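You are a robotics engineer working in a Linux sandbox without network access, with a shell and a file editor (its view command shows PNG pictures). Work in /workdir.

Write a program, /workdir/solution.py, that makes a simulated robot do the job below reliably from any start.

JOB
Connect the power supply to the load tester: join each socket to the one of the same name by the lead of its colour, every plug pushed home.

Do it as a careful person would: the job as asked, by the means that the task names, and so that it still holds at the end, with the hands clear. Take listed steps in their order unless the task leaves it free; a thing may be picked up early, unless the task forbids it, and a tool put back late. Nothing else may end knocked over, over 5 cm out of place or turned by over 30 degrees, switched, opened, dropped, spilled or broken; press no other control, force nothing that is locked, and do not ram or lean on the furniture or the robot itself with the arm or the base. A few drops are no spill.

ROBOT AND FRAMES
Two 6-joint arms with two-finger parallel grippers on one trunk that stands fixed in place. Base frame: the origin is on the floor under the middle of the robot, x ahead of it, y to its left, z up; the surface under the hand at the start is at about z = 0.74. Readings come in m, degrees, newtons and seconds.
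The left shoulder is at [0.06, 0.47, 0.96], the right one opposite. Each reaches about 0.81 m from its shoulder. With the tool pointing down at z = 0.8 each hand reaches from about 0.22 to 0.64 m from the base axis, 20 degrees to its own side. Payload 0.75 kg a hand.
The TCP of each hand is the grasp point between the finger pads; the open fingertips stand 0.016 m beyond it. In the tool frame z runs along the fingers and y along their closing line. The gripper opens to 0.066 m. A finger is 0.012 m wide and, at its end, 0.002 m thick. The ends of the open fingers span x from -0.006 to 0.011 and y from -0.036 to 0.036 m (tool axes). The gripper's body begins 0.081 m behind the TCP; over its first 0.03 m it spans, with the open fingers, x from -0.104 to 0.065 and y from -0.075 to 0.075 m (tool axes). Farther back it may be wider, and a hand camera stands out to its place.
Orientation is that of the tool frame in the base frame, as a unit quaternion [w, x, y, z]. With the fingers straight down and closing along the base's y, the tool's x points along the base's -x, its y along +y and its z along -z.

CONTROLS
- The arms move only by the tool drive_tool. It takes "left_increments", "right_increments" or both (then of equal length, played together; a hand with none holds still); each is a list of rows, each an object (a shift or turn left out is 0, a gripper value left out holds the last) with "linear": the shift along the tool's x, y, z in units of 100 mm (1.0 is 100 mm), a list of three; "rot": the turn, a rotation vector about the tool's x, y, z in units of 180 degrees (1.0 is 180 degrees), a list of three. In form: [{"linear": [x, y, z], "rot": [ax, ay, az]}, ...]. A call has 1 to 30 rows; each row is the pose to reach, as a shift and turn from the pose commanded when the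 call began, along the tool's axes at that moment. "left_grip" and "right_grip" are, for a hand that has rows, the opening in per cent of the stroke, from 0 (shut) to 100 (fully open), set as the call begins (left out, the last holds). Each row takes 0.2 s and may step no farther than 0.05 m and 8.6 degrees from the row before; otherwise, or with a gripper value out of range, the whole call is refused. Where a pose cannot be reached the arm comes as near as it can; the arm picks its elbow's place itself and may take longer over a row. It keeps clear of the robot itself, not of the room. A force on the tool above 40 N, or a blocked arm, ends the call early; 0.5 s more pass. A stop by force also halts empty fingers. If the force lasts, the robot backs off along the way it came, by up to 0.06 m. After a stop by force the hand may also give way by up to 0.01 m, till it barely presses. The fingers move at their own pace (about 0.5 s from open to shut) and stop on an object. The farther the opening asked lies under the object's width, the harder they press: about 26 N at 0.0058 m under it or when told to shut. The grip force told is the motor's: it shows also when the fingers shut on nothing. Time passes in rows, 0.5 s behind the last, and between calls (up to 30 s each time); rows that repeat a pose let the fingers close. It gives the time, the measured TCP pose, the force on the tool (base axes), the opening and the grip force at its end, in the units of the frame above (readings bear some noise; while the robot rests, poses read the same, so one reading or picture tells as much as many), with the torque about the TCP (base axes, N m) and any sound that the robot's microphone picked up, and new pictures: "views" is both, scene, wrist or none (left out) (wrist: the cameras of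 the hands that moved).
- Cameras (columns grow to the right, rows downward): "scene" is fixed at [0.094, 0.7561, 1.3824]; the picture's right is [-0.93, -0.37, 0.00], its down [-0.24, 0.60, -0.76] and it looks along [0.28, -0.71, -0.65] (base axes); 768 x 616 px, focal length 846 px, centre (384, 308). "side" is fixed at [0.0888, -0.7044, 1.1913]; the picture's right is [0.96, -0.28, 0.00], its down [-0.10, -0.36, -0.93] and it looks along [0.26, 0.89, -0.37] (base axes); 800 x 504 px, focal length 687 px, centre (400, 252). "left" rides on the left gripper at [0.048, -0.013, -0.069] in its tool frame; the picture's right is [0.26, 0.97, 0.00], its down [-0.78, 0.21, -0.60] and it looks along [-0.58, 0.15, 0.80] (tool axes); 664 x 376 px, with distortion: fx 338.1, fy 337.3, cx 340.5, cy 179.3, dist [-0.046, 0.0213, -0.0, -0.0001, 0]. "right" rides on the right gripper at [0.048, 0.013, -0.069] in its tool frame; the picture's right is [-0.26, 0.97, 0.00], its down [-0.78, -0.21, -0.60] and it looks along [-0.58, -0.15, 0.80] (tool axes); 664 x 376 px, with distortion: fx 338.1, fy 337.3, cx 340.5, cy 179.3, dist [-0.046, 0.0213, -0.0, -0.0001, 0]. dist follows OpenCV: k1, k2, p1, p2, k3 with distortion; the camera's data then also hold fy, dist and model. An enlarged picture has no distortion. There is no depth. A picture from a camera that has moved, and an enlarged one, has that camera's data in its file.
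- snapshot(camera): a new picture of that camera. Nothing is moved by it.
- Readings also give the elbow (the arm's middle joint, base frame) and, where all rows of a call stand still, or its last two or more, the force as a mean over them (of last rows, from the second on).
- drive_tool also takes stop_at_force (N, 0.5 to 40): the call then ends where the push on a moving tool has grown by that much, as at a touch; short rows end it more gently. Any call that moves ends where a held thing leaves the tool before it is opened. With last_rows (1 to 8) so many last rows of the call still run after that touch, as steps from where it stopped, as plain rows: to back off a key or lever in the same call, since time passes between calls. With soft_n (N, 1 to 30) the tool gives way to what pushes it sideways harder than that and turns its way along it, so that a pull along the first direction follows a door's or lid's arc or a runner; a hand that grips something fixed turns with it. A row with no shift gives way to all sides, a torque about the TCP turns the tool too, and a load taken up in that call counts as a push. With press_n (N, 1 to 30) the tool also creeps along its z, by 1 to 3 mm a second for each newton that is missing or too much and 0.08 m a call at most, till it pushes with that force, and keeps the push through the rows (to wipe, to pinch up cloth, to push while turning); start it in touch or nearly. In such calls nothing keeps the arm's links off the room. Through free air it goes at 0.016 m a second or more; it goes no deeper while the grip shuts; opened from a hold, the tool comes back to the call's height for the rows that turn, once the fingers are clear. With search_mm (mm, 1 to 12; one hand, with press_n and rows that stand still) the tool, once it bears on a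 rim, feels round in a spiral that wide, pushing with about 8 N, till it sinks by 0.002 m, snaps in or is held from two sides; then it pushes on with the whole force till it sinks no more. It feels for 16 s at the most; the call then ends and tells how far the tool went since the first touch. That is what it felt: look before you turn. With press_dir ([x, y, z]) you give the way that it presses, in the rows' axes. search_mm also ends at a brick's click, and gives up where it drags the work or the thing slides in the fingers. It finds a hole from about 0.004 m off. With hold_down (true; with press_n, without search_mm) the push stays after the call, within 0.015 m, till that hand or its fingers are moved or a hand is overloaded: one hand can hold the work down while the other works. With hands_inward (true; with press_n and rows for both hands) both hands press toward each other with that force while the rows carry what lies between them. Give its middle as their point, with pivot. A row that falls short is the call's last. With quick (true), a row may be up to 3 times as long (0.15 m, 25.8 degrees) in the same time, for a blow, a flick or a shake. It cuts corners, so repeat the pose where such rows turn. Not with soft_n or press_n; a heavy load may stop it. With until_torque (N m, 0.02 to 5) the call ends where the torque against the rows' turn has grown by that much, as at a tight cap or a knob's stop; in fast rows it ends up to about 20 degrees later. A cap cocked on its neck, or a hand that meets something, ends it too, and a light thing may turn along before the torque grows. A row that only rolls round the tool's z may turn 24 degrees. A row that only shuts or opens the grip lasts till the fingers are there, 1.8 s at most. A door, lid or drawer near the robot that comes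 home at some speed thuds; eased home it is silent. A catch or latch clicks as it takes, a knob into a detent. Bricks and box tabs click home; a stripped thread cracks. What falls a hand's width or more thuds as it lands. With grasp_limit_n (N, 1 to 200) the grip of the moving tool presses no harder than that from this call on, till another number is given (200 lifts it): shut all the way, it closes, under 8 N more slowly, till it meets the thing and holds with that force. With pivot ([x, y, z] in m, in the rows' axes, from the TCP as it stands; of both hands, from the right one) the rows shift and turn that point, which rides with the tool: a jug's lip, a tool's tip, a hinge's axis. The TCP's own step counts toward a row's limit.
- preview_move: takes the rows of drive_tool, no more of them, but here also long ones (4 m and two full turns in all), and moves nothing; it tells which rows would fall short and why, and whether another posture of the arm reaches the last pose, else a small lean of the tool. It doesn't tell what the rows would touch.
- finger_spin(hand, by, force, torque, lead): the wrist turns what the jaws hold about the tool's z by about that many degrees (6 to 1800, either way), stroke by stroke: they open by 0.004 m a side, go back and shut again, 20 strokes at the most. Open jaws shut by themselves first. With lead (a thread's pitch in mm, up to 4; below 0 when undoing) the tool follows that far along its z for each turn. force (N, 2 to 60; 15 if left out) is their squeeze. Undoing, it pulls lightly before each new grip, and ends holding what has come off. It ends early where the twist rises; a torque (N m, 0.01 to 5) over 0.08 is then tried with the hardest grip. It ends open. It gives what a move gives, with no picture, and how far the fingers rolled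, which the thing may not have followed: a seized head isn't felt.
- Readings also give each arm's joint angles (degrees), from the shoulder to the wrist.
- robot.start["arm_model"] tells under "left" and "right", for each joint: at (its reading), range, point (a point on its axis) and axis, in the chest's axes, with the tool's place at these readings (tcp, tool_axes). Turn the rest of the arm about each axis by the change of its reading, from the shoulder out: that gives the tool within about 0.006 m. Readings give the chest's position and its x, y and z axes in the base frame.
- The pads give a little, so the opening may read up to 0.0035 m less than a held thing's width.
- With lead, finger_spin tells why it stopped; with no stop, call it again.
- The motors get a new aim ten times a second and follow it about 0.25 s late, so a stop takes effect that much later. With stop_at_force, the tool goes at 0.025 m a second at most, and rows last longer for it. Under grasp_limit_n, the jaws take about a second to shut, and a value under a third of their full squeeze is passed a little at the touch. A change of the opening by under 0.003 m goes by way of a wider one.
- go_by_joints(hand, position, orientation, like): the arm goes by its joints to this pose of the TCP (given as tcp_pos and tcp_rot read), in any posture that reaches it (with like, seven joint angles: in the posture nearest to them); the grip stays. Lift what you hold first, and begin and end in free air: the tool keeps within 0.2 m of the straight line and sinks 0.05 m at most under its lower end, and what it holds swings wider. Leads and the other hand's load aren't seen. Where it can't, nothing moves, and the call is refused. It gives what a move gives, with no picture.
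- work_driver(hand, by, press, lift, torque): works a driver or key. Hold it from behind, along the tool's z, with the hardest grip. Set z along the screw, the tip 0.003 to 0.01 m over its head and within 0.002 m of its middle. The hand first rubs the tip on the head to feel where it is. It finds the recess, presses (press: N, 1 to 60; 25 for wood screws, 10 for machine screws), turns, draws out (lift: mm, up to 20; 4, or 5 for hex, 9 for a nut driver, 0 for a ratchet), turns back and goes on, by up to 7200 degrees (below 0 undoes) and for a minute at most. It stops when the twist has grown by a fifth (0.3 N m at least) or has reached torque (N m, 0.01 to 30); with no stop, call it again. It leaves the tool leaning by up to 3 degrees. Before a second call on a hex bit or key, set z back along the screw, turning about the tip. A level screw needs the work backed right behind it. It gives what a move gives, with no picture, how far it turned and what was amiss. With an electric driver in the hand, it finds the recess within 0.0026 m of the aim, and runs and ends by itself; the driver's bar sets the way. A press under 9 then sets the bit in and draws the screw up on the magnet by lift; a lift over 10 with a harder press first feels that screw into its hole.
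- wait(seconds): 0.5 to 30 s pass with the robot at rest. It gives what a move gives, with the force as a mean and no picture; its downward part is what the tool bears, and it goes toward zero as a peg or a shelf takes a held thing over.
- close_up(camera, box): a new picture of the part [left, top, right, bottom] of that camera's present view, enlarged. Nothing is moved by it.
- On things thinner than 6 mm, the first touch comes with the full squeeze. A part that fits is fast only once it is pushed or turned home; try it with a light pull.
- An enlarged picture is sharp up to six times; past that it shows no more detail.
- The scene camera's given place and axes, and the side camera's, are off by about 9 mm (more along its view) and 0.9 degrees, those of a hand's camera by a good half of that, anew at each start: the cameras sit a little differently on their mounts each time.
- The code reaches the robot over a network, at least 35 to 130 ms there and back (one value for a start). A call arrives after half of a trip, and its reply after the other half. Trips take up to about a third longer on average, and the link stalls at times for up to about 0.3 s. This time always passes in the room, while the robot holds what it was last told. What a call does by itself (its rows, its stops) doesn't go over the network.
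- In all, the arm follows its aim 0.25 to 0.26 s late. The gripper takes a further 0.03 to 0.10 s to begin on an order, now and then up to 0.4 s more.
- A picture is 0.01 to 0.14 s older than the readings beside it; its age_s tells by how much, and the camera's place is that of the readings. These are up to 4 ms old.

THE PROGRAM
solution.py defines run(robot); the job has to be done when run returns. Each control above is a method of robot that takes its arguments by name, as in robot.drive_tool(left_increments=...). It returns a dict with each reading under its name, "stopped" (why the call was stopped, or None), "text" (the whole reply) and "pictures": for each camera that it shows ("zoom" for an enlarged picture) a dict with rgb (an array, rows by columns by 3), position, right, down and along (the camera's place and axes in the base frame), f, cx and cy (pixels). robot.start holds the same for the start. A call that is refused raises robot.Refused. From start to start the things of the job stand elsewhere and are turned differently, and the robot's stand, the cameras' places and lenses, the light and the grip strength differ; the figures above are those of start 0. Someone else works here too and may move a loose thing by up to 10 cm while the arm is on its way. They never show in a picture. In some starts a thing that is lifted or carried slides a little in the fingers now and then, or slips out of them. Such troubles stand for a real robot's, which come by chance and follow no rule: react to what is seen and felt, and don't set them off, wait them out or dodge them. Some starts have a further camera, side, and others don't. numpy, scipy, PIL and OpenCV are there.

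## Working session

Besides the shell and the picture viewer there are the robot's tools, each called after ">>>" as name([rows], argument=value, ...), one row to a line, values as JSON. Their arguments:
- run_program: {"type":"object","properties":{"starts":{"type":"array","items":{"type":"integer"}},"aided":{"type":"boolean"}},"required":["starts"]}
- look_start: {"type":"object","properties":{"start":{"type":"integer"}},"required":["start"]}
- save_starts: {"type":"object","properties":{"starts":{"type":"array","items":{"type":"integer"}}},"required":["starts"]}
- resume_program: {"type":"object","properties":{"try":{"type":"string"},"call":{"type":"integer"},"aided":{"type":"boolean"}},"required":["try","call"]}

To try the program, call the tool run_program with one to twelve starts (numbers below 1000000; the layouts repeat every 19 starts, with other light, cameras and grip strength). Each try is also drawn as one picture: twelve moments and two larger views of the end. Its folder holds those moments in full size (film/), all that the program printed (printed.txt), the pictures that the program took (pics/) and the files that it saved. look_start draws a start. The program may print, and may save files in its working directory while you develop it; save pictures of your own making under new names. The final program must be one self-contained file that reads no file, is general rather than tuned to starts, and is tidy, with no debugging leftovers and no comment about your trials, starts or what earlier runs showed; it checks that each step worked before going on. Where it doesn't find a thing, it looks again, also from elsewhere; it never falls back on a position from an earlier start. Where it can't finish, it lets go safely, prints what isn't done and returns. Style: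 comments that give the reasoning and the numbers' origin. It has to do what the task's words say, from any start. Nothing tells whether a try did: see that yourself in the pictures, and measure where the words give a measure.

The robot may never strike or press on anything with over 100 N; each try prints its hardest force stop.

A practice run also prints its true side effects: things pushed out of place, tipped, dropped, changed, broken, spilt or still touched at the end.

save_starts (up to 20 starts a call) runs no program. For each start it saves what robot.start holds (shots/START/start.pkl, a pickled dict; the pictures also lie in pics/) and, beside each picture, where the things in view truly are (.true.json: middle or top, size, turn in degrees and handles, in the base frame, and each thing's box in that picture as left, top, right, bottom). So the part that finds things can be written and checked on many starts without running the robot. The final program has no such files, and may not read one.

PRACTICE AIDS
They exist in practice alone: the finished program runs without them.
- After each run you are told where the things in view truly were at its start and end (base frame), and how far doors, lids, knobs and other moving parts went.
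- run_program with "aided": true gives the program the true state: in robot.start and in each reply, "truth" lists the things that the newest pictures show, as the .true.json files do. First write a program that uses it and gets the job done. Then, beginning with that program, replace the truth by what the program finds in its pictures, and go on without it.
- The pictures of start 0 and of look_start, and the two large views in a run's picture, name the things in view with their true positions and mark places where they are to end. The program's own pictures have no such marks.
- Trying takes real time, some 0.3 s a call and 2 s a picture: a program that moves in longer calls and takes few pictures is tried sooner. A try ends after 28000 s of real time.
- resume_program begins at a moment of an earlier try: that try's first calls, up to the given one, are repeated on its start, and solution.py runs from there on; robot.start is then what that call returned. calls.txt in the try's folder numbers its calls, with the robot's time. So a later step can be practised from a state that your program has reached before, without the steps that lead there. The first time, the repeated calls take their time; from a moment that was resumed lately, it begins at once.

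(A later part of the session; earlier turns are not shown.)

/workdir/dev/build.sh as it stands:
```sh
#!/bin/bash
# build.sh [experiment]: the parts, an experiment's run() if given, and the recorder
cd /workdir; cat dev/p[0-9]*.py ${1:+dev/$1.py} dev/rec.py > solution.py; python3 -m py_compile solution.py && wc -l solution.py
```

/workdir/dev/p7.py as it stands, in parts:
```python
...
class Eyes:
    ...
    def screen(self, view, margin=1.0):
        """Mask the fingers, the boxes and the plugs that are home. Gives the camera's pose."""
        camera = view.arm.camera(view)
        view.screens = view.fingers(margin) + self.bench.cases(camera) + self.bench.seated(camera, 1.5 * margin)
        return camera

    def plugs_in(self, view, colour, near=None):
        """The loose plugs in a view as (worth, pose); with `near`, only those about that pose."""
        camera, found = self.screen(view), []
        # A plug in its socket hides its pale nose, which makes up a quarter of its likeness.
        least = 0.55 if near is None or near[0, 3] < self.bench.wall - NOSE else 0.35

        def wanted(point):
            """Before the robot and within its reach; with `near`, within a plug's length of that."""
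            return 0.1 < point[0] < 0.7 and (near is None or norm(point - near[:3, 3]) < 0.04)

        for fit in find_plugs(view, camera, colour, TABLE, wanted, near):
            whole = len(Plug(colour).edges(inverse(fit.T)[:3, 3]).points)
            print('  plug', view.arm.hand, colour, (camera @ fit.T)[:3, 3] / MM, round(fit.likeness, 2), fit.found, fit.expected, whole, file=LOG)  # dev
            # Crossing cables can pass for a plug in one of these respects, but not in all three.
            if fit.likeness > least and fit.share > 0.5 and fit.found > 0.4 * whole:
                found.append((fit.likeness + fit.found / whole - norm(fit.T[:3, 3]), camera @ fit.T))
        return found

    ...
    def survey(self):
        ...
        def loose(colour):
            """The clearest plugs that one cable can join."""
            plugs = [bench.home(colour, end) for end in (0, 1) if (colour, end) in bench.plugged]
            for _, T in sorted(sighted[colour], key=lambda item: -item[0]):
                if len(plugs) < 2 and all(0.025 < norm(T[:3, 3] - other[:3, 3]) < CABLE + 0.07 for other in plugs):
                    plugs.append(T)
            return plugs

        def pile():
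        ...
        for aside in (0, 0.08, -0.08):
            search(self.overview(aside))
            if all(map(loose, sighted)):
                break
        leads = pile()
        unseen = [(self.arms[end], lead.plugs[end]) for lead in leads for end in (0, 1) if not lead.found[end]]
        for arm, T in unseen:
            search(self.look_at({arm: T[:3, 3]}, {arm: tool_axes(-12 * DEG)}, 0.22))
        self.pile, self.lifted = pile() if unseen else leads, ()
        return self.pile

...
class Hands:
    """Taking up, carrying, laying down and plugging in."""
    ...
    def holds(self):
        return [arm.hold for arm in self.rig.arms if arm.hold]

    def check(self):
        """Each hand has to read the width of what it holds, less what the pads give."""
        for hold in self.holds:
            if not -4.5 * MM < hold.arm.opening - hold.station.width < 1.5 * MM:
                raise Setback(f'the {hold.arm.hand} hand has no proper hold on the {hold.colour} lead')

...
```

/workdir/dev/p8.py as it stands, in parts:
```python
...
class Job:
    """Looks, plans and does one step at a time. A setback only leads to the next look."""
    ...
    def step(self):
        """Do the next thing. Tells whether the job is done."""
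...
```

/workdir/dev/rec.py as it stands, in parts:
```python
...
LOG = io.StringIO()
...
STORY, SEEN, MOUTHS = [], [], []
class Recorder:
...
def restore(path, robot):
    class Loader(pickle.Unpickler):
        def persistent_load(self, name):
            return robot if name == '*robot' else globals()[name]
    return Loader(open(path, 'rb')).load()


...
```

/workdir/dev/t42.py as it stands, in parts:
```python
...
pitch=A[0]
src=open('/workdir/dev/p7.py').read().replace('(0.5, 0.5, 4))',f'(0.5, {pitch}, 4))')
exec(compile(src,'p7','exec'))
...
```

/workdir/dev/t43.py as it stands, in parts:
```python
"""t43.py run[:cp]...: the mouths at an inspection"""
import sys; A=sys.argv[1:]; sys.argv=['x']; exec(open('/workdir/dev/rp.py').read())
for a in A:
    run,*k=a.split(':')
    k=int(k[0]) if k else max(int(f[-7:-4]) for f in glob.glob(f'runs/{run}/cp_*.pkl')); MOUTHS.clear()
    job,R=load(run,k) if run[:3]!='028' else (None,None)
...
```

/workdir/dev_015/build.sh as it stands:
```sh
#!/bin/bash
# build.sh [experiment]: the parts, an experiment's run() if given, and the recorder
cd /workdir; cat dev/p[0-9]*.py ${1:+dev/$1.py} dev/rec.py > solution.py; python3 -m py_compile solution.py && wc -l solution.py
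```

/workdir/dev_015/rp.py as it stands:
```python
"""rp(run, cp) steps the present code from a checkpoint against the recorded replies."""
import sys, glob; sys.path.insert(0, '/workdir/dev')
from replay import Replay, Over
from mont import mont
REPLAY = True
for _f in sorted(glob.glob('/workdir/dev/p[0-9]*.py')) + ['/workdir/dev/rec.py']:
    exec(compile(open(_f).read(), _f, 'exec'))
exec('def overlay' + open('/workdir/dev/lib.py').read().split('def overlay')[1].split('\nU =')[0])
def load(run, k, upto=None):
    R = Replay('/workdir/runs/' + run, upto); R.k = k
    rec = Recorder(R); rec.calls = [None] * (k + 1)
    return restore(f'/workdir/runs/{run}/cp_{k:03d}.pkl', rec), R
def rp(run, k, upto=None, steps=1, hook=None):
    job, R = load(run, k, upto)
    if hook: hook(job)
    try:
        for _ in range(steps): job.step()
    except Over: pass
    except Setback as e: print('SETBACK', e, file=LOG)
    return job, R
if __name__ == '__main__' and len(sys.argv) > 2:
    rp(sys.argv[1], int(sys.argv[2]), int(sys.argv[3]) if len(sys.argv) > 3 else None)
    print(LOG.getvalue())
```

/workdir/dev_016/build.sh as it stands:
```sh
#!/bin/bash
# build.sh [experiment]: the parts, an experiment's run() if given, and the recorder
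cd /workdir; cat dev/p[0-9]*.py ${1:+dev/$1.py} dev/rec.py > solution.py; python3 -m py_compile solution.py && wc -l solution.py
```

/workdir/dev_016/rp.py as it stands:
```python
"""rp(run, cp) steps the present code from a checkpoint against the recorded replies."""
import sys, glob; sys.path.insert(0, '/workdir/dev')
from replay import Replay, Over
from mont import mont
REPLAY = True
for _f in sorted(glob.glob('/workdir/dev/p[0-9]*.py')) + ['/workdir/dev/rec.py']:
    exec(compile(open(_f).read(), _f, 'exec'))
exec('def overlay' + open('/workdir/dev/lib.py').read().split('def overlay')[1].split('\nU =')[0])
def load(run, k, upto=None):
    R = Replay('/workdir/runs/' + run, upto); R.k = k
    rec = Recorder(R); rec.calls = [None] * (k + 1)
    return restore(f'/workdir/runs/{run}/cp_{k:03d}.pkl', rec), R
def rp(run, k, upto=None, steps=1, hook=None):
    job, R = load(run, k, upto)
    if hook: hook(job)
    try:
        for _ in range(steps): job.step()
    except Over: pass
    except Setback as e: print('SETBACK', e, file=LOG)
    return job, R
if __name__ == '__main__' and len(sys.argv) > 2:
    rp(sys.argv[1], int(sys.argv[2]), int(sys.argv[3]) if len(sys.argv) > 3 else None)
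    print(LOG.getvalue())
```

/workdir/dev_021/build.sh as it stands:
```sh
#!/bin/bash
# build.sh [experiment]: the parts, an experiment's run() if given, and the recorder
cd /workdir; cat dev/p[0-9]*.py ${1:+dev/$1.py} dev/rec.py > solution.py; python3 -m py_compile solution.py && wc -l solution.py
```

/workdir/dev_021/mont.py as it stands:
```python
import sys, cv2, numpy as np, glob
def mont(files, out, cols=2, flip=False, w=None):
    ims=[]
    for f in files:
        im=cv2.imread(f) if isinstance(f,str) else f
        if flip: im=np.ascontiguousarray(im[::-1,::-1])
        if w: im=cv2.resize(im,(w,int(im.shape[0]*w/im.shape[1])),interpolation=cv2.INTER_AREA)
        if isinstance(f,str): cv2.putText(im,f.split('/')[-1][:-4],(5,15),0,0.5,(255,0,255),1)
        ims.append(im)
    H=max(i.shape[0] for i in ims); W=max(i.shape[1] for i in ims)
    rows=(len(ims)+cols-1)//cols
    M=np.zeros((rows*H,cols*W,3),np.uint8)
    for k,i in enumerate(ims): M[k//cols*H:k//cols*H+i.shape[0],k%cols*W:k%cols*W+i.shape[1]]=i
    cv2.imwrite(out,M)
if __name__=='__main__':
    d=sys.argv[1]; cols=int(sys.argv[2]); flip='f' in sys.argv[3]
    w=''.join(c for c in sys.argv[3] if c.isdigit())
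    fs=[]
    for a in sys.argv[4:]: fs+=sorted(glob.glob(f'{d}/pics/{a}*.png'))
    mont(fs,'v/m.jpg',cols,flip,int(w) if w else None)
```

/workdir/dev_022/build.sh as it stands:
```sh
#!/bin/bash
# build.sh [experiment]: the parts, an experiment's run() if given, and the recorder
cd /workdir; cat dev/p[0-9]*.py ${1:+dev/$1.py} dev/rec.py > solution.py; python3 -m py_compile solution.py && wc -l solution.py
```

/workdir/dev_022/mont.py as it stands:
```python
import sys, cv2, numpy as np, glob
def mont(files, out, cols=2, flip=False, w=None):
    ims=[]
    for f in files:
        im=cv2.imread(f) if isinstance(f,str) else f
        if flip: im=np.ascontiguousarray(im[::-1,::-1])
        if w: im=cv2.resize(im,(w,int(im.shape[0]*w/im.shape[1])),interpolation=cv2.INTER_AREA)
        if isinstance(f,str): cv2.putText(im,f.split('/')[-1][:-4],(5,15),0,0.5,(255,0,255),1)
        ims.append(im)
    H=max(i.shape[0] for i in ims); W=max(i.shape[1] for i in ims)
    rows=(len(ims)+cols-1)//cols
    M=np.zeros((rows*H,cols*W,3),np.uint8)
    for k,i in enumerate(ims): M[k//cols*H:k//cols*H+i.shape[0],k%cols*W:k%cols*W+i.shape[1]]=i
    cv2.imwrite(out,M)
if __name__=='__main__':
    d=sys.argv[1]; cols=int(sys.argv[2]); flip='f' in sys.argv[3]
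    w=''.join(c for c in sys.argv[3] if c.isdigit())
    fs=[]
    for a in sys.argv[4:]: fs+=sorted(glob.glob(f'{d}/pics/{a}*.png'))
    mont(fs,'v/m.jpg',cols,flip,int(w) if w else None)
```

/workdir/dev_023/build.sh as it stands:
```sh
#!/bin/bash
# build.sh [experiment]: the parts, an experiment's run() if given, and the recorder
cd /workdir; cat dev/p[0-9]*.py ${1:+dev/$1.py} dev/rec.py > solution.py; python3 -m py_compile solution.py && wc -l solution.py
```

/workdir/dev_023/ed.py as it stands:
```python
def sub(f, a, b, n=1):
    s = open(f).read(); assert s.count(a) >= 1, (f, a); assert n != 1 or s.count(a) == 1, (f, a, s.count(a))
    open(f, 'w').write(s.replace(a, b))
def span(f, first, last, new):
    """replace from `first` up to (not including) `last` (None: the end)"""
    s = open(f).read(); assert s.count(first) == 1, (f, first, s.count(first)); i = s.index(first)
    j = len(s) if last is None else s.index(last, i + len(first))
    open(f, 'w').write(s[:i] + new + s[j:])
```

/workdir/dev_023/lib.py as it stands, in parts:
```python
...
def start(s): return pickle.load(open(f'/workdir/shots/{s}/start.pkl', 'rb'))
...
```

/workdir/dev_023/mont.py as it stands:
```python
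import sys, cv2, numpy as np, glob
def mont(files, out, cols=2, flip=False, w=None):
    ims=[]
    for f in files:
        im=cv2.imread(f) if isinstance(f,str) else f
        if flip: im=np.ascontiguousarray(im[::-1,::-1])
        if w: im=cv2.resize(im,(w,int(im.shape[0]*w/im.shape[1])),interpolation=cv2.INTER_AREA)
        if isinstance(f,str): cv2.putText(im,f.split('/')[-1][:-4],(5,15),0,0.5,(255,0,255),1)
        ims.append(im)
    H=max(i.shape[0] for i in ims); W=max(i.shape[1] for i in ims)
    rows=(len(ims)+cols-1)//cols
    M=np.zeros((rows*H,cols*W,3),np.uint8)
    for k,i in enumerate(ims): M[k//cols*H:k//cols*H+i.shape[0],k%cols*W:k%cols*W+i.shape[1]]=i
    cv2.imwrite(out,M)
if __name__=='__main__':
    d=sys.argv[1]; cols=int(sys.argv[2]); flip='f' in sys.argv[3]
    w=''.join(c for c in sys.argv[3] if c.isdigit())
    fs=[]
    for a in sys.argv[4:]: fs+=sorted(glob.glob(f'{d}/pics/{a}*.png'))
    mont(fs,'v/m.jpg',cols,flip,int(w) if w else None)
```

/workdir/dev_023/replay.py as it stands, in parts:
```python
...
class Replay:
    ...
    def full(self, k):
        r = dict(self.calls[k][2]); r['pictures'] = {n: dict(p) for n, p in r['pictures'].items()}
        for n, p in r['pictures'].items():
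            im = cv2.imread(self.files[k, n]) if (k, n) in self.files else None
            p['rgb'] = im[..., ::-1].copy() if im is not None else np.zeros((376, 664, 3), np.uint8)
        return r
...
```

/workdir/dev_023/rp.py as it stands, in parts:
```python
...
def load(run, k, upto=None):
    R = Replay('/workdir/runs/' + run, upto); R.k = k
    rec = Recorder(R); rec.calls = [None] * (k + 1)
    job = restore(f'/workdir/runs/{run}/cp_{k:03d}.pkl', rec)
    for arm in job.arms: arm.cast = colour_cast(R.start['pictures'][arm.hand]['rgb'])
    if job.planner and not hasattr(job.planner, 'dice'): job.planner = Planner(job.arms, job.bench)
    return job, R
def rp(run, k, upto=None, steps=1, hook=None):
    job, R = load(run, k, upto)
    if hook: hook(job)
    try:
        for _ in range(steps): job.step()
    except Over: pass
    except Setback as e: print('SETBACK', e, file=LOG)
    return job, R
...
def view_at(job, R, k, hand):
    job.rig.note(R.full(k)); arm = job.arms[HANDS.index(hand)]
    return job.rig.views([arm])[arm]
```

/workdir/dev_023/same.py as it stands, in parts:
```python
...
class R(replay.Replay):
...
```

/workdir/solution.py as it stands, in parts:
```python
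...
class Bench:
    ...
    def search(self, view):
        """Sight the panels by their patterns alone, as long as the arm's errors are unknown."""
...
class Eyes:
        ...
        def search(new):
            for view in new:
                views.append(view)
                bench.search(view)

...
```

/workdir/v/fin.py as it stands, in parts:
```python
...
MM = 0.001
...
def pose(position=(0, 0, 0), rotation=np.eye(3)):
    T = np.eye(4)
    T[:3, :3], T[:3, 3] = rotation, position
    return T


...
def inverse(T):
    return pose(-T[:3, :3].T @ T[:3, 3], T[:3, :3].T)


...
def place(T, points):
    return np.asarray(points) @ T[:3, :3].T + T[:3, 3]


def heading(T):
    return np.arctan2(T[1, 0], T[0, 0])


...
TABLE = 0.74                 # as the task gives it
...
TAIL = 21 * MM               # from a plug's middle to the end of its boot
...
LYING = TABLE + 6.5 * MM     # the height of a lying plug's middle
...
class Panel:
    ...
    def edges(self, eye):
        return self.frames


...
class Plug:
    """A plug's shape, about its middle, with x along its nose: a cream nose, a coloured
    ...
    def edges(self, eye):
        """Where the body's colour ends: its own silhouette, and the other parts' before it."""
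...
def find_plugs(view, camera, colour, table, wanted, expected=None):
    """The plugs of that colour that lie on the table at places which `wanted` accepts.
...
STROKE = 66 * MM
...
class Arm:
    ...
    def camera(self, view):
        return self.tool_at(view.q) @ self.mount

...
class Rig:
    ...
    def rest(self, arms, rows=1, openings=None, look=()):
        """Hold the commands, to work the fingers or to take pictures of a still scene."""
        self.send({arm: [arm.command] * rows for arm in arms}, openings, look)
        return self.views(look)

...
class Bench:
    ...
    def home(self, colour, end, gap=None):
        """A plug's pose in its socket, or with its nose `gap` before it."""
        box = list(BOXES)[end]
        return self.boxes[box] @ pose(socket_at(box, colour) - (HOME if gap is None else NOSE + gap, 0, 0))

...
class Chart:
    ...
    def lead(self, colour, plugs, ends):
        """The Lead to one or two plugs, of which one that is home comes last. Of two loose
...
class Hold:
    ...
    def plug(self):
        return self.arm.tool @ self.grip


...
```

```bash
cd /workdir; cat dev/p5.py; python3 - <<'E'
import sys; sys.path.insert(0,'dev')
from mont import mont
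d='runs/029_start1005/'
mont([d+'pics/434_right.png',d+'pics/435_right.png',d+'pics/436_right.png',d+'chart_070.jpg'],'v/m.jpg',2)
E
```

```text
# ---------------------------------------------------------------- the leads

ARC = np.linspace(0, CABLE, 81)  # a cable is kept as points 5 mm apart


def spaced(line):
    """A line's points, spread evenly, as many as a cable has."""
    arc = np.r_[0, np.cumsum(norm(np.diff(line, axis=0)))]
    return np.stack([np.interp(ARC / CABLE * arc[-1], arc, values) for values in line.T], 1)


def bent(plugs):
    """The springy cable between two plugs, as the cubic curve that has its length. From a
    socket it stands out into the air and droops by about 12 mm."""
    t = np.linspace(0, 1, 41)[:, None]
    blend = np.hstack([(1 - t) ** 3, 3 * t * (1 - t) ** 2, 3 * t ** 2 * (1 - t), t ** 3])
    roots = np.repeat(plugs, 2, 0)
    curves = [blend @ [place(T, (-TAIL - far, 0, 0)) for T, far in zip(roots, (0, handle, handle, 0))]
              for handle in np.arange(0.1, 0.3, 0.01)]
    cable = spaced(min(curves, key=lambda curve: abs(norm(np.diff(curve, axis=0)).sum() - CABLE)))
    cable[:, 2] = np.maximum(cable[:, 2] - 12 * MM * np.sin(np.pi * ARC / CABLE), TABLE + RADIUS)
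    return cable


def straight(x, y, z=LYING, slack=0.0):
    """The plugs' poses of a lead that lies along the bench with its middle at this place."""
    half = (CABLE - slack) / 2 + TAIL
    return [pose((x, y + side * half, z), turned(side * np.pi / 2)) for side in (1, -1)]


def lifted(plugs, height, slack):
    """The plugs raised, and drawn back towards each other so that the cable doesn't pull."""
    return [shifted(T, height * UP) @ pose((-slack / 2, 0, 0)) for T in plugs]


class Lead:
    """A lead as it lies or would lie. End 0 goes to the supply and end 1 to the tester; `ends`
    are those still to be plugged in. `found` tells which plugs were seen, rather than guessed
    from the cable, and `blur` how far off a shape may be that was only foreseen."""

    def __init__(self, colour, plugs, cable=None, ends=(0, 1), found=(True, True), blur=0.0):
        self.colour, self.plugs, self.ends, self.found, self.blur = colour, plugs, ends, found, blur
        self.cable = bent(plugs) if cable is None else cable
        half = WIDTH[colour] / 2 - 3
        top = np.array([(x, y, 3.5) for x in np.linspace(-15, 19.5, 7)
                        for y in np.linspace(-half, half, 2 + int(half / 3))]) * MM
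        # Balls as thick as the cable, which together make up the lead's upper side.
        self.tops = [place(T, top) for T in plugs]
        self.beads = np.concatenate([self.cable] + self.tops)
        self.tree = cKDTree(self.beads[:, :2])

    @functools.lru_cache(None)
    def crossings(self, other):
        """The numbers of the beads that lie over or under another lead; the cable's come first.
        Side by side they are 6 mm apart, but what seems to touch a plug may as well hide its edge."""
        far, theirs = other.tree.query(self.beads[:, :2], distance_upper_bound=0.03)
        on_plug = np.maximum(np.arange(len(far)), theirs) >= len(ARC)
        return np.flatnonzero(far < 4 * MM + np.maximum(self.blur + other.blur, 4 * MM * on_plug))

    def strayed(self, other):
        """Whether this lead lay elsewhere, by two cable widths, than another sight of it shows."""
        return other.tree.query(self.cable[:, :2])[0].max() > 0.012

    def swung(self, end, other, dives, gap):
        """This lead with one end swung across another lead, to lie `gap` beyond it. It turns
        about the point `dives` from that end, and lies straight from there on."""
        cable, length = self.cable[::1 - 2 * end], ARC[dives] + TAIL
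        pivot = pose(cable[dives] * (1, 1, 0), turned(np.arctan2(*(self.plugs[end][:3, 3] - cable[dives])[1::-1])))
        # What counts of the other lead lies between their crossing and the end of this one's nose.
        x, y, _ = place(inverse(pivot), other.beads).T
        beside = (x > 0.04) & (x < length + NOSE)
        if not beside.any():
            return None
        bearings = np.arctan2(y, x)[beside]
        side = np.sign(bearings[x[beside].argmax()])
        ray = pivot @ pose(rotation=turned(side * ((side * bearings).max() + gap / length)))
        plugs = [ray @ pose((length, 0, LYING)) if k == end else self.plugs[k] for k in (0, 1)]
        line = np.r_[[place(ray, (ARC[dives], 0, TABLE + RADIUS))], cable[dives:]]
        return Lead(self.colour, plugs, spaced(line)[::1 - 2 * end], blur=3 * MM)

    def inside(self, point):
        """How deep a point lies in this lead's loop, once plugged in; below 0 outside."""
        loop = np.r_[[place(self.plugs[0], (NOSE, 0, 0))], self.cable[::4], [place(self.plugs[1], (NOSE, 0, 0))]]
        return cv2.pointPolygonTest(np.float32(loop[:, :2] / MM), tuple(point[:2] / MM), True) * MM


class Chart:
    """The table from above, each cell taken from the view that shows it largest."""
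    CELL = 2 * MM

    def __init__(self, views, corner, size):
        self.corner = np.array(corner)
        cells = self.corner + np.moveaxis(np.indices(np.int32(np.array(size) / self.CELL)), 0, -1) * self.CELL
        points = np.insert(cells, 2, TABLE + 1.5 * RADIUS, -1)
        best, self.rgb = np.zeros(cells.shape[:2]), np.zeros(points.shape, np.float32)
        for view in views:
            X = place(inverse(view.arm.camera(view)), points)
            worth = view.shows(X) / norm(X) ** 2
            self.rgb[worth > best] = sample(view.rgb, view.project(X))[worth > best]
            best = np.maximum(best, worth)
        self.scores = colour_scores(self.rgb)
        # A cell that no view shows speaks a little for any cable.
        self.scores[best == 0] = 0.3

    def at(self, layer, points):
        return ndimage.map_coordinates(layer, np.moveaxis((points - self.corner) / self.CELL, -1, 0), order=1)

    def follow(self, colour, plug, other=None):
        """Trace the cable from a plug, keeping the 200 best tracks at each centimetre. Its
        stiffness bridges what is hidden. `other` is the plug where it has to end, if known."""
        layer = cv2.GaussianBlur(self.scores[..., COLOURS.index(colour)], (0, 0), 1.0)
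        turns = np.array([0, 2, -2, 5, -5, 9, -9, 15, -15]) * DEG  # the cable bends no tighter than a 4 cm radius
        tracks = np.array([[place(plug, (-TAIL, y * MM, 0))[:2]] for y in (-2, 0, 2)])
        ways, worth = np.full(3, heading(plug) + np.pi), np.zeros(3)
        for left in np.arange(CABLE - 0.01, -1e-6, -0.01):
            ways = (ways[:, None] + turns).ravel()
            tracks = np.repeat(tracks, len(turns), 0)
            ahead = tracks[:, -1] + 0.01 * np.c_[np.cos(ways), np.sin(ways)]
            worth = (worth[:, None] - (turns / (15 * DEG)) ** 2).ravel() + self.at(layer, ahead)
            rank = worth.copy()
            if other is not None:
                # A track from which the other plug can't be reached any more drops out.
                rank -= np.maximum(norm(ahead - place(other, (-TAIL, 0, 0))[:2]) - left - 0.008, 0) / 0.005
            order = np.argsort(-rank)
            states = np.c_[ahead / (1.5 * MM), ways / (2 * DEG)].round()[order]
            keep = order[np.sort(np.unique(states, axis=0, return_index=True)[1])[:200]]
            tracks, ways, worth = np.concatenate([tracks, ahead[:, None]], 1)[keep], ways[keep], worth[keep]
        track = tracks[0]
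        if other is not None:
            short = place(other, (-TAIL, 0, 0))[:2] - track[-1]
            track = track + np.linspace(0, 1, len(track))[:, None] ** 4 * short
        return np.insert(spaced(track), 2, TABLE + RADIUS, 1)

    def lead(self, colour, plugs, ends):
        """The Lead to one or two plugs, of which one that is home comes last. Of two loose
        ends the left one is for the supply, which stands on the left."""
        cable = self.follow(colour, *plugs)
        found = [True, len(plugs) == 2]
        if not found[1]:
            way = unit(cable[-1] - cable[-5])
            plugs = [*plugs, pose((*(cable[-1] + TAIL * way)[:2], LYING), turned(np.arctan2(way[1], way[0])))]
        loose = 0 if found[1] else 1
        swapped = plugs[0][1, 3] < plugs[1][1, 3] if len(ends) == 2 else ends[0] != loose
        way = -1 if swapped else 1
        return Lead(colour, plugs[::way], cable[::way], ends, found[::way])

    def showing(self, lead):
        """For each point of a cable, the share of its width that shows."""
        across = np.cross(unit(np.gradient(lead.cable, axis=0)), UP)[:, None, :2] * np.arange(-8, 9)[:, None] * MM
        width = self.at(self.scores[..., COLOURS.index(lead.colour)], lead.cable[:, None, :2] + across).sum(1)
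        return width / max(np.median(width), 1)

    def hidden(self, lead, other):
        """How much of a cable's width is missing where it crosses another lead, 0 to 1.
        The other's colour on one of its plugs counts for more than that."""
        theirs = self.scores[..., COLOURS.index(other.colour)]
        if any((self.at(theirs, lead.tops[end][:, :2]) > 0.6).sum() >= 3 for end in lead.ends if lead.found[end]):
            return 2.0
        near = other.tree.query(lead.cable[:, :2])[0] < 9 * MM
        return 1 - self.showing(lead)[near].min() if near.any() else 0.3

    def covered(self, lead, other):
        """The points of a cable where the other lead's colour shows in place of its own."""
        theirs = self.at(self.scores[..., COLOURS.index(other.colour)], lead.cable[:, :2])
        near = other.tree.query(lead.cable[:, :2])[0] < 2 * RADIUS
        return lead.cable[near & (theirs > 0.6) & (self.showing(lead) < 0.35)]

    def twists(self, leads):
        """Two leads that each pass under the other are twisted together. Gives each end that lies on
        top as (lead, end, other lead, the number of cable points from that end to where it goes under)."""
        found = []
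        for lead, other in itertools.permutations([lead for lead in leads if len(lead.ends) == 2], 2):
            under, over = self.covered(lead, other), self.covered(other, lead)
            for end in (0, 1) if len(under) and len(over) else ():
                dives, tops = (cKDTree(lead.cable[::1 - 2 * end]).query(points)[1].min() for points in (under, over))
                # Cables this stiff need 3 cm or more to change places.
                if tops + 6 <= dives:
                    found.append((lead, end, other, dives))
        return found

    def piled(self, leads, order):
        """The leads, from the bottom up, as they agree best with their crossings. Where those
        tell little, it goes by the `order` of the colours that was known before."""
        def known(a, b):
            both = {a.colour, b.colour} <= set(order)
            return np.sign(order.index(b.colour) - order.index(a.colour)) if both else 0

        under = {(a, b): self.hidden(a, b) - self.hidden(b, a) + 0.4 * known(a, b)
                 for a, b in itertools.permutations(leads, 2) if len(a.crossings(b))}
        return max(itertools.permutations(leads),
                   key=lambda pile: sum(under.get(pair, 0) for pair in itertools.combinations(pile, 2)))
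```

View /workdir/v/m.jpg

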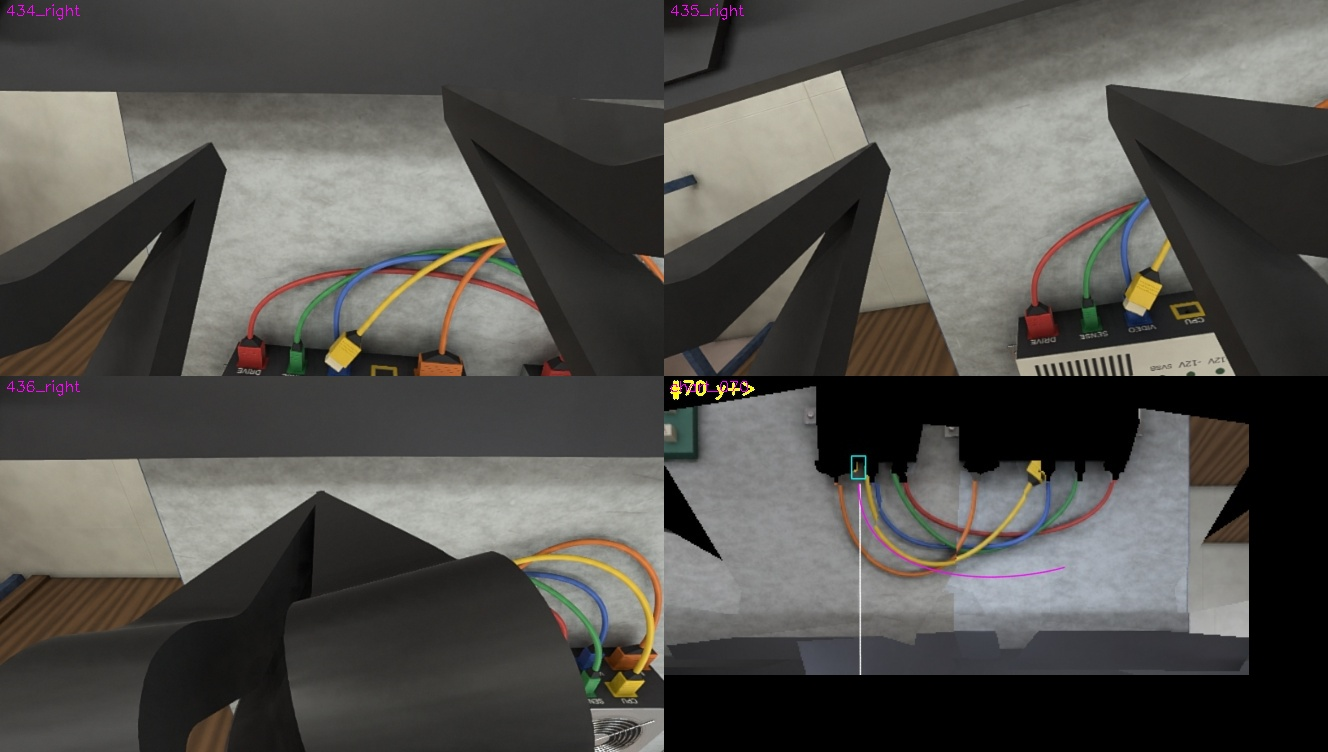

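```bash
cd /workdir; python3 - <<'E'
import glob,re,os
n=0
for f in sorted(glob.glob('runs/0[12]*/log.txt')):
    if not 13<=int(f[5:8])<=26: continue
    n+=1
    L=open(f).read().split('\n'); last={}; k=0
    for i,l in enumerate(L):
        if l.startswith('#'): k=int(l[1:].split()[0])
        for key in ('PLAN','shut','try','HOME','held','TAKE'):
            if l.startswith(key): last[key]=(k,l)
        if l.startswith('SETBACK') and re.search('hold on|slid|slip|left|lost|out of',l):
            s=last.get('shut',(0,''))[0]
            print(f[5:-8],k,'plan',last.get('PLAN',(0,''))[1][5:9],'shut+',k-s,'held' if last.get('held',(0,))[0]>s else '','HOME' if last.get('HOME',(0,))[0]>s else '','|',l[8:100])
print(n)
E
grep -n "^def plug_patches" -A36 solution.py; grep -n "    def shows" -A18 solution.py; grep -n "    def seated" -A12 solution.py
```

```text
015_start1 45 plan g> 3 shut+ 3   | right hand out of reach, approached as far as the arm can
015_start9 24 plan b 3. shut+ 2   | stopped in row 5 (left hand): the held thing left the tool; the commanded pose is now the me
016_start0 102 plan y> 5 shut+ 0   | the left hand has no proper hold on the yellow lead
016_start0 116 plan y> 6 shut+ 0   | the left hand has no proper hold on the yellow lead
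016_start0 131 plan y> 7 shut+ 1   | stopped in row 4 (right hand): the held thing left the tool; the commanded pose is now the m
016_start0 147 plan y> 7 shut+ 17   | stopped in row 5 (left hand): the arm was blocked (hand on the other arm); the commanded pos
016_start1 41 plan g> 3 shut+ 18   | stopped in row 3 (left hand): the held thing left the tool; the commanded pose is now the me
016_start1 59 plan g> 3 shut+ 5   | right hand out of reach, approached as far as the arm can
016_start1 265 plan o+ 0 shut+ 1   | stopped in row 5 (left hand): the held thing left the tool; the commanded pose is now the me
016_start1 442 plan o+ 0 shut+ 0   | the left hand has no proper hold on the orange lead
016_start10 180 plan o 0. shut+ 3   | stopped in row 10 (left hand): the held thing left the tool; the commanded pose is now the m
016_start10 282 plan y 0. shut+ 2   | stopped in row 5 (left hand): the held thing left the tool; the commanded pose is now the me
016_start4 31 plan y> 5 shut+ 7   | right hand out of reach, approached as far as the arm can
016_start4 32 plan y> 5 shut+ 8   | right hand out of reach, approached as far as the arm can
016_start4 33 plan y> 5 shut+ 9   | right hand out of reach, approached as far as the arm can
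016_start4 34 plan y> 5 shut+ 10   | right hand out of reach, approached as far as the arm can
016_start4 35 plan y> 5 shut+ 11   | right hand out of reach, approached as far as the arm can
016_start4 36 plan y> 5 shut+ 12   | right hand out of reach, approached as far as the arm can
016_start4 37 plan y> 5 shut+ 13   | right hand out of reach, approached as far as the arm can
016_start4 38 plan y> 5 shut+ 14   | right hand out of reach, approached as far as the arm can
016_start4 39 plan y> 5 shut+ 15   | right hand out of reach, approached as far as the arm can
016_start4 40 plan y> 5 shut+ 16   | right hand out of reach, approached as far as the arm can
016_start4 41 plan y> 5 shut+ 17   | right hand out of reach, approached as far as the arm can
016_start4 42 plan y> 5 shut+ 18   | right hand out of reach, approached as far as the arm can
016_start4 43 plan y> 5 shut+ 19   | right hand out of reach, approached as far as the arm can
016_start4 44 plan y> 5 shut+ 20   | right hand out of reach, approached as far as the arm can
016_start4 45 plan y> 5 shut+ 21   | right hand out of reach, approached as far as the arm can
016_start4 46 plan y> 5 shut+ 22   | right hand out of reach, approached as far as the arm can
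016_start4 47 plan y> 5 shut+ 23   | right hand out of reach, approached as far as the arm can
016_start4 48 plan y> 5 shut+ 24   | right hand out of reach, approached as far as the arm can
016_start4 49 plan y> 5 shut+ 25   | right hand out of reach, approached as far as the arm can
016_start4 50 plan y> 5 shut+ 26   | right hand out of reach, approached as far as the arm can
018_start5 27 plan r> 7 shut+ 2   | the left hand has no proper hold on the red lead
018_start5 46 plan b> 6 shut+ 1   | the left hand has no proper hold on the blue lead
018_start5 242 plan o> 2 shut+ 37 held HOME | stopped in row 1 (left hand): the force on the tool passed its limit at 40 N (the readings a
018_start5 255 plan o> 2 shut+ 0   | the right hand has no proper hold on the orange lead
018_start5 267 plan o> 3 shut+ 0   | the left hand has no proper hold on the orange lead
019_start11 49 plan b> 4 shut+ 2   | the right hand has no proper hold on the blue lead
020_start15 28 plan y> 8 shut+ 28   | stopped in row 16 (left hand): the force on the tool passed its limit at 40 N (the readings 
020_start15 92 plan y> 6 shut+ 1   | stopped in row 4 (left hand): the held thing left the tool; the commanded pose is now the me
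020_start15 132 plan g> 3 shut+ 1   | the left hand has no proper hold on the green lead
020_start15 300 plan o 0. shut+ 1   | stopped in row 4 (right hand): the held thing left the tool; the commanded pose is now the m
020_start16 77 plan o> 3 shut+ 2   | stopped in row 5 (left hand): the held thing left the tool; the commanded pose is now the me
020_start18 87 plan b 0. shut+ 1   | the left hand has no proper hold on the blue lead
020_start22 29 plan y> 8 shut+ 2   | the left hand has no proper hold on the yellow lead
020_start22 248 plan o> 1 shut+ 38 held HOME | left hand out of reach, approached as far as the arm can
021_start26 147 plan b 1. shut+ 1   | the right hand has no proper hold on the blue lead
021_start26 291 plan r 0. shut+ 1   | the left hand has no proper hold on the red lead
021_start28 28 plan r> 5 shut+ 1   | the right hand has no proper hold on the red lead
021_start31 69 plan y> 3 shut+ 1   | the left hand has no proper hold on the yellow lead
021_start31 88 plan y> 3 shut+ 1   | stopped in row 4 (right hand): the held thing left the tool; the commanded pose is now the m
026_start1005 83 plan g> 3 shut+ 1   | stopped in row 4 (right hand): the held thing left the tool; the commanded pose is now the m
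026_start1011 188 plan b 1. shut+ 6 held  | the blue plug has slid in the fingers
026_start1041 29 plan y> 1 shut+ 1   | stopped in row 4 (left hand): the held thing left the tool; the commanded pose is now the me
026_start1041 45 plan y> 1 shut+ 1   | stopped in row 4 (left hand): the held thing left the tool; the commanded pose is now the me
58
552:def plug_patches(view, camera, colour, level):
553-    """Patches of a lead's colour that are thicker than its cable, each as the point where
554-    the ray through its middle meets that level. The cable's radius is 3 mm and the thinnest
555-    plug's half width 6.5 mm; the threshold lies between them."""
556-    mask = np.uint8(colour_scores(view.rgb)[..., COLOURS.index(colour)] > 0.45)
557-    mask = cv2.morphologyEx(mask, cv2.MORPH_CLOSE, np.ones((3, 3), np.uint8))
558-    radius = cv2.distanceTransform(mask, cv2.DIST_L2, 5) - 0.5
559-    rows, columns = np.nonzero(radius > 2)
560-    rays = view.rays(np.c_[columns, rows])
561-    far = (level - camera[2, 3]) / np.minimum(rays @ camera[2, :3], -1e-3)
562-    thick = (radius[rows, columns] * far * rays[:, 2] ** 1.5 / view.f[0] > 4.4 * MM) & (far < 1.0)
563-    core = np.zeros_like(mask)
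564-    core[rows[thick], columns[thick]] = 1
565-    labels = cv2.connectedComponents(core)[1][rows, columns]
566-    return [place(camera, (rays * far[:, None])[labels == k].mean(0)) for k in np.unique(labels[thick])]
567-
568-
569-class Patch:
570-    """The pixels about a place in a picture, to compare a plug's looks with."""
571-
572-    def __init__(self, view, middle, colour):
573-        across = unit(np.cross(middle, (0, 1, 0)))
574-        # Wide enough for a plug with its stub of cable, however it is turned.
575-        grid = np.stack(np.meshgrid(*[np.arange(-33, 34, 1.75) * MM] * 2), -1).reshape(-1, 2)
576-        points = middle + grid @ [across, np.cross(unit(middle), across)]
577-        self.points = points[view.shows(points)]
578-        rgb = sample(view.rgb, view.project(np.r_[self.points, [middle]])[None])
579-        self.tint = colour_scores(rgb)[0, :-1, colour]
580-        self.light = rgb[0, :-1].max(-1)
581-
582-    def likeness(self, plug, T):
583-        """0 to 1: body and cable coloured, nothing of that colour round them, the boot
584-        darker than the nose."""
585-        back = inverse(T)
586-        points = place(back, self.points)
587-        entries = np.array([part.entry(back[:3, 3], points) for part in plug.parts])
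588-        label = np.where(entries.min(0) < np.inf, entries.argmin(0), 4)
405:    def shows(self, X):
406-        """Which points, in the camera's axes, are in the picture and not hidden."""
407-        uv = self.project(X)
408-        seen = ((uv >= 3) & (uv <= self.size - 4)).all(-1) & (X[..., 2] > 0.01)
409-        for solid, camera, margin in self.screens:
410-            seen &= solid.entry(camera[:3, 3], place(camera, X), margin) >= 1
411-        return seen
412-
413-
414-def find_edges(view, uv, normal, colour, reach, depth):
415-    """Look along each normal, up to `reach` pixels, for the place where its colour ends.
416-    The colour is to fill `depth` pixels before it. Gives the offsets and their worth."""
417-    side = int(np.clip(depth, 2, 5))
418-    steps = np.arange(-reach - side, reach + side + 1)
419-    scores = colour_scores(sample(view.rgb, uv[:, None] + steps[:, None] * normal[:, None]))
420-    total = np.cumsum(scores[np.arange(len(uv)), :, colour], 1)
421-    total = np.pad(total, ((0, 0), (1, 0)))
422-    fall = (2 * total[:, side:-side] - total[:, :-2 * side] - total[:, 2 * side:]) / side
423-    places = np.arange(fall.shape[1]) - reach - 0.5
1007:    def seated(self, camera, margin, plugs=None):
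1008-        """The plugs that are home, as screens of a View."""
1009-        return [(part, inverse(self.home(*plug)) @ camera, margin)
1010-                for plug in (self.plugged if plugs is None else plugs) for part in Plug(plug[0]).parts]
1011-
1012-    def room(self, points):
1013-        """How near these points come to either box, or to the lugs at its sides."""
1014-        nearest = np.inf
1015-        for box, T in self.boxes.items():
1016-            half = np.array(BOXES[box]) * MM / 2
1017-            out = np.abs(place(inverse(T), points) - half * (1, 0, 1)) - half - (0, 6 * MM, 0)
1018-            nearest = min(nearest, norm(np.maximum(out, 0)).min())
1019-        return nearest
```

```bash
cd /workdir; export OMP_NUM_THREADS=1 OPENBLAS_NUM_THREADS=1; cat > dev/t44.py <<'E'
"""plugs at several levels in 029's survey"""
import sys; sys.argv=['x']; exec(open('/workdir/dev/rp.py').read())
run='029_start1005'; R=Replay('/workdir/runs/'+run); k=max(int(f[-7:-4]) for f in glob.glob(f'runs/{run}/cp_*.pkl') if int(f[-7:-4])<70)
R.k=k; rec=Recorder(R); rec.calls=[None]*(k+1); job=restore(f'/workdir/runs/{run}/cp_{k:03d}.pkl',rec)
print(k, job.bench.plugged.__len__(), job.bench.home('blue',1)[:3,3])
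for c in (66,67,68):
    view=view_at(job,R,c,'right'); camera=job.eyes.screen(view)
    for up in (0,12,24,36):
        for fit in find_plugs(view,camera,'yellow',TABLE+up*MM,lambda p:True):
            whole=len(Plug('yellow').edges(inverse(fit.T)[:3,3]).points); T=camera@fit.T
            print(c,up,np.round(T[:3,3]/MM,1),np.round(Rotation.from_matrix(T[:3,:3]).as_euler('ZYX',True)),round(fit.likeness,2),fit.found,fit.expected,whole)
print([t for t in R.calls[66][2]['truth'] if 'yellow' in t['name'] and 'plug' in t['name']])
E
python3 dev/t44.py
```

```text
65 9 [ 0.5 -0.2  0.8]
66 36 [ 424.  -173.3  783.1] [-38. -12.   6.] 0.81 102 109 109
67 24 [ 427.3 -175.   780.3] [-40. -16.   5.] 0.79 102 102 102
67 36 [ 424.8 -175.5  783.1] [-39. -15.   6.] 0.82 101 102 102
[{'name': 'yellow block plug', 'centre': [0.457, 0.109, 0.802], 'size': [0.021, 0.013, 0.044], 'yaw': -90.0, 'tilt': 90, 'foot_top_z': [0.795, 0.809]}, {'name': 'yellow block plug', 'centre': [0.429, -0.174, 0.779], 'size': [0.021, 0.013, 0.044], 'yaw': -126.0, 'tilt': 101, 'foot_top_z': [0.767, 0.791]}]
```

```bash
cd /workdir; export OMP_NUM_THREADS=1 OPENBLAS_NUM_THREADS=1; python3 - <<'E'
import sys; sys.path.insert(0,'dev')
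from ed import *
sub('dev/p7.py','''    def plugs_in(self, view, colour, near=None):
        """The loose plugs in a view as (worth, pose); with `near`, only those about that pose."""''',
'''    def plugs_in(self, view, colour, near=None, height=0.0):
        """The loose plugs in a view that lie this high over the table, as (worth, pose); with `near`,
        only those about that pose."""''')
sub('dev/p7.py',"find_plugs(view, camera, colour, TABLE, wanted, near)","find_plugs(view, camera, colour, TABLE + height, wanted, near)")
sub('dev/p7.py','''        self.pile, self.lifted = pile() if unseen else leads, ()
''','''        # A plug that was dropped may have come to rest on the loops, or on the tester's plugs, 35 mm high.
        missing = [colour for colour in sighted if bench.plugged and len(loose(colour)) < 2]
        for view, colour, height in itertools.product(views, missing, (12 * MM, 24 * MM, 36 * MM)):
            sighted[colour] += self.plugs_in(view, colour, height=height)
        self.pile, self.lifted = pile() if unseen or missing else leads, ()
''')
sub('dev/p5.py','''        tracks = np.array([[place(plug, (-TAIL, y * MM, 0))[:2]] for y in (-2, 0, 2)])
        ways, worth = np.full(3, heading(plug) + np.pi), np.zeros(3)
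''','''        # What stands above the table shows aside on the chart, by up to a third of its height.
        aside = 2 * MM + max(plug[2, 3] - LYING, 0) / 3
        tracks = place(plug, [(-TAIL, y, 0) for y in np.linspace(-aside, aside, 9)])[:, None, :2]
        ways, worth = np.full(len(tracks), heading(plug) + np.pi), np.zeros(len(tracks))
''')
E
cat > dev/t45.py <<'E'
import sys; sys.argv=['x']; exec(open('/workdir/dev/rp.py').read())
run='029_start1005'; R=Replay('/workdir/runs/'+run); k=65
R.k=k; rec=Recorder(R); rec.calls=[None]*(k+1); job=restore(f'/workdir/runs/{run}/cp_{k:03d}.pkl',rec)
look=job.eyes.look_at; n=[0]
def fake(*a,**k):
    n[0]+=1
    return look(*a,**k) if n[0]<=3 else print('closer look at',a[0]) or []
job.eyes.look_at=fake
def stop(holds): raise Over
job.hands.take=stop
try: job.step()
except Over: pass
print(LOG.getvalue()[-900:])
E
python3 dev/t45.py; cat dev/same.py | head -30; ls dev/*.py | grep -v "/t[0-9]" | tr '\n' ' '
```

```text
closer look at {<__main__.Arm object at 0x7f781316ca50>: array([ 0.5, -0.2,  0.7])}
closer look at {<__main__.Arm object at 0x7f77fcd342f0>: array([0.5, 0.1, 0.8]), <__main__.Arm object at 0x7f781316ca50>: array([ 0.5, -0.2,  0.8])}
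closer look at {<__main__.Arm object at 0x7f77fcd342f0>: array([0.5, 0.1, 0.8]), <__main__.Arm object at 0x7f781316ca50>: array([ 0.5, -0.2,  0.8])}
closer look at {<__main__.Arm object at 0x7f77fcd342f0>: array([0.5, 0.1, 0.8]), <__main__.Arm object at 0x7f781316ca50>: array([ 0.5, -0.1,  0.8])}
closer look at {<__main__.Arm object at 0x7f77fcd342f0>: array([0.5, 0. , 0.8]), <__main__.Arm object at 0x7f781316ca50>: array([ 0.5, -0.2,  0.8])}
closer look at {<__main__.Arm object at 0x7f77fcd342f0>: (np.float64(0.18750147297890152), np.float64(0.12116840738409139), 0.74), <__main__.Arm object at 0x7f781316ca50>: (np.float64(0.18750147297890152), np.float64(-0.1988315926159086), 0.74)}
closer look at {<__main__.Arm object at 0x7f77fcd342f0>: (np.float64(0.22750147297890155), np.float64(0.20116840738409136), 0.74), <__main__.Arm object at 0x7f781316ca50>: (np.float64(0.22750147297890155), np.float64(-0.2788315926159086), 0.74)}
closer look at {<__main__.Arm object at 0x7f77fcd342f0>: (np.float64(0.22750147297890155), np.float64(0.16116840738409138), 0.74), <__main__.Arm object at 0x7f781316ca50>: (np.float64(0.22750147297890155), np.float64(-0.23883159261590864), 0.74)}
ight', 'left']
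#68 t=929.8 drive ['right', 'left']
  plug left yellow [444.1 113.3 746.5] 0.41 17 84 104
  plug left yellow [452.3 114.7 746.5] 0.43 11 64 105
  plug left yellow [463.5 111.3 746.5] 0.01 9 28 104
  plug left yellow [431.9 111.6 758.5] 0.42 16 92 103
  plug left yellow [441.3 113.1 758.5] 0.45 15 67 103
  plug left yellow [443.6 113.4 758.4] 0.47 13 63 103
  plug left yellow [421.8 110.3 770.5] 0.33 19 98 104
  plug left yellow [428.7 111.4 770.5] 0.27 17 102 103
  plug left yellow [435.7 114.8 770.5] 0.32 12 91 102
  plug right yellow [ 424.  -173.3  783.1] 0.81 102 109 109
  plug right yellow [ 427.3 -175.   780.3] 0.79 102 102 102
  plug right yellow [ 424.8 -175.5  783.1] 0.82 101 102 102
LEAD yellow [True, True] [454.6 111.4 801.8   0.1   0.    0. ] [ 424.8 -175.5  783.1  -39.4  -14.5    5.6]
PLAN y+ 0.0 y None
GAPS {} set()
TAKE right 0.00 plug [2. 0. 2.] (24, 0, 0)

import sys, numpy as np; sys.path.insert(0, 'dev')
import replay
def flat(x):
    if isinstance(x, dict): return [v for k in sorted(x) for v in flat(x[k])]
    if isinstance(x, (list, tuple)): return [v for y in x for v in flat(y)]
    return [float(x)] if not isinstance(x, str) else []
class R(replay.Replay):
    worst = 0
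    def __getattr__(self, name):
        f = replay.Replay.__getattr__(self, name)
        def call(**kw):
            if self.k + 1 < len(self.calls):
                a, b = flat(kw), flat(self.calls[self.k + 1][1])
                d = np.abs(np.array(a) - b).max(initial=0) if len(a) == len(b) else 9
                if d > 1e-3 and self.worst <= 1e-3: print('first difference at', self.k + 1, d)
                self.worst = max(self.worst, d)
            return f(**kw)
        return call
for d in sys.argv[2:]:
    G = {'__name__': 'sol'}; exec(compile(open(sys.argv[1]).read(), 'sol', 'exec'), G)
    r = R('runs/' + d)
    try: G['run'](r)
    except replay.Over: print('over')
    print(d, r.k, 'of', len(r.calls) - 1, 'worst', r.worst, flush=True)
dev/base.py dev/cab.py dev/ch.py dev/cl.py dev/dist.py dev/e1.py dev/e10.py dev/e11.py dev/e12.py dev/e13.py dev/e2.py dev/e20.py dev/e3.py dev/e4.py dev/e5.py dev/e6.py dev/e7.py dev/e8.py dev/e9.py dev/ed.py dev/holds.py dev/jump.py dev/lib.py dev/lint.py dev/mont.py dev/old_p2.py dev/old_p4.py dev/old_p5.py dev/old_p6.py dev/old_panelfit.py dev/p1.py dev/p2.py dev/p3.py dev/p4.py dev/p5.py dev/p6.py dev/p7.py dev/p8.py dev/pic.py dev/picsonly.py dev/rec.py dev/replay.py dev/rp.py dev/same.py dev/sumy.py dev/tr.py dev/vis0.py 
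```

```bash
cd /workdir; cat > dev/e21.py <<'E'

_present, DROPPED = Job.present, []
def present(self, landing):
    dice = random.Random(int(1e4 * self.rig.robot.start['left_tcp_pos'][1]) + len(DROPPED))
    colour, hands = self.lead.colour, self.hands
    if len(self.loops) < 2 or colour in DROPPED or len(DROPPED) >= 2 or landing or (len(self.loops) == 2 and len(hands.holds) == 2):
        return _present(self, landing)
    DROPPED.append(colour)
    when, count, hold = dice.choice((1, 2, 2, 2)), [0], dice.choice(hands.holds + hands.holds[-1:])
    def carry(*a, **k):
        Hands.carry(hands, *a, **k); count[0] += 1
        if count[0] == when:
            STORY.append(f'DROP{colour[0]}{hold.end}/{len(hands.holds)}.{when}')
            print('DROP', colour, hold.end, when, file=LOG)
            del hands.carry
            with contextlib.suppress(Setback):
                self.rig.rest([hold.arm], 4, {hold.arm: min(hold.arm.opening + 0.014, STROKE)})
            with contextlib.suppress(Setback):
                self.rig.rest([hold.arm], 4, {hold.arm: 0})
            hands.check()
    hands.carry = carry
    try:
        _present(self, landing)
    finally:
        hands.__dict__.pop('carry', None)
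Job.present = present
E
bash dev/build.sh e21
```

```text
2407 solution.py
```

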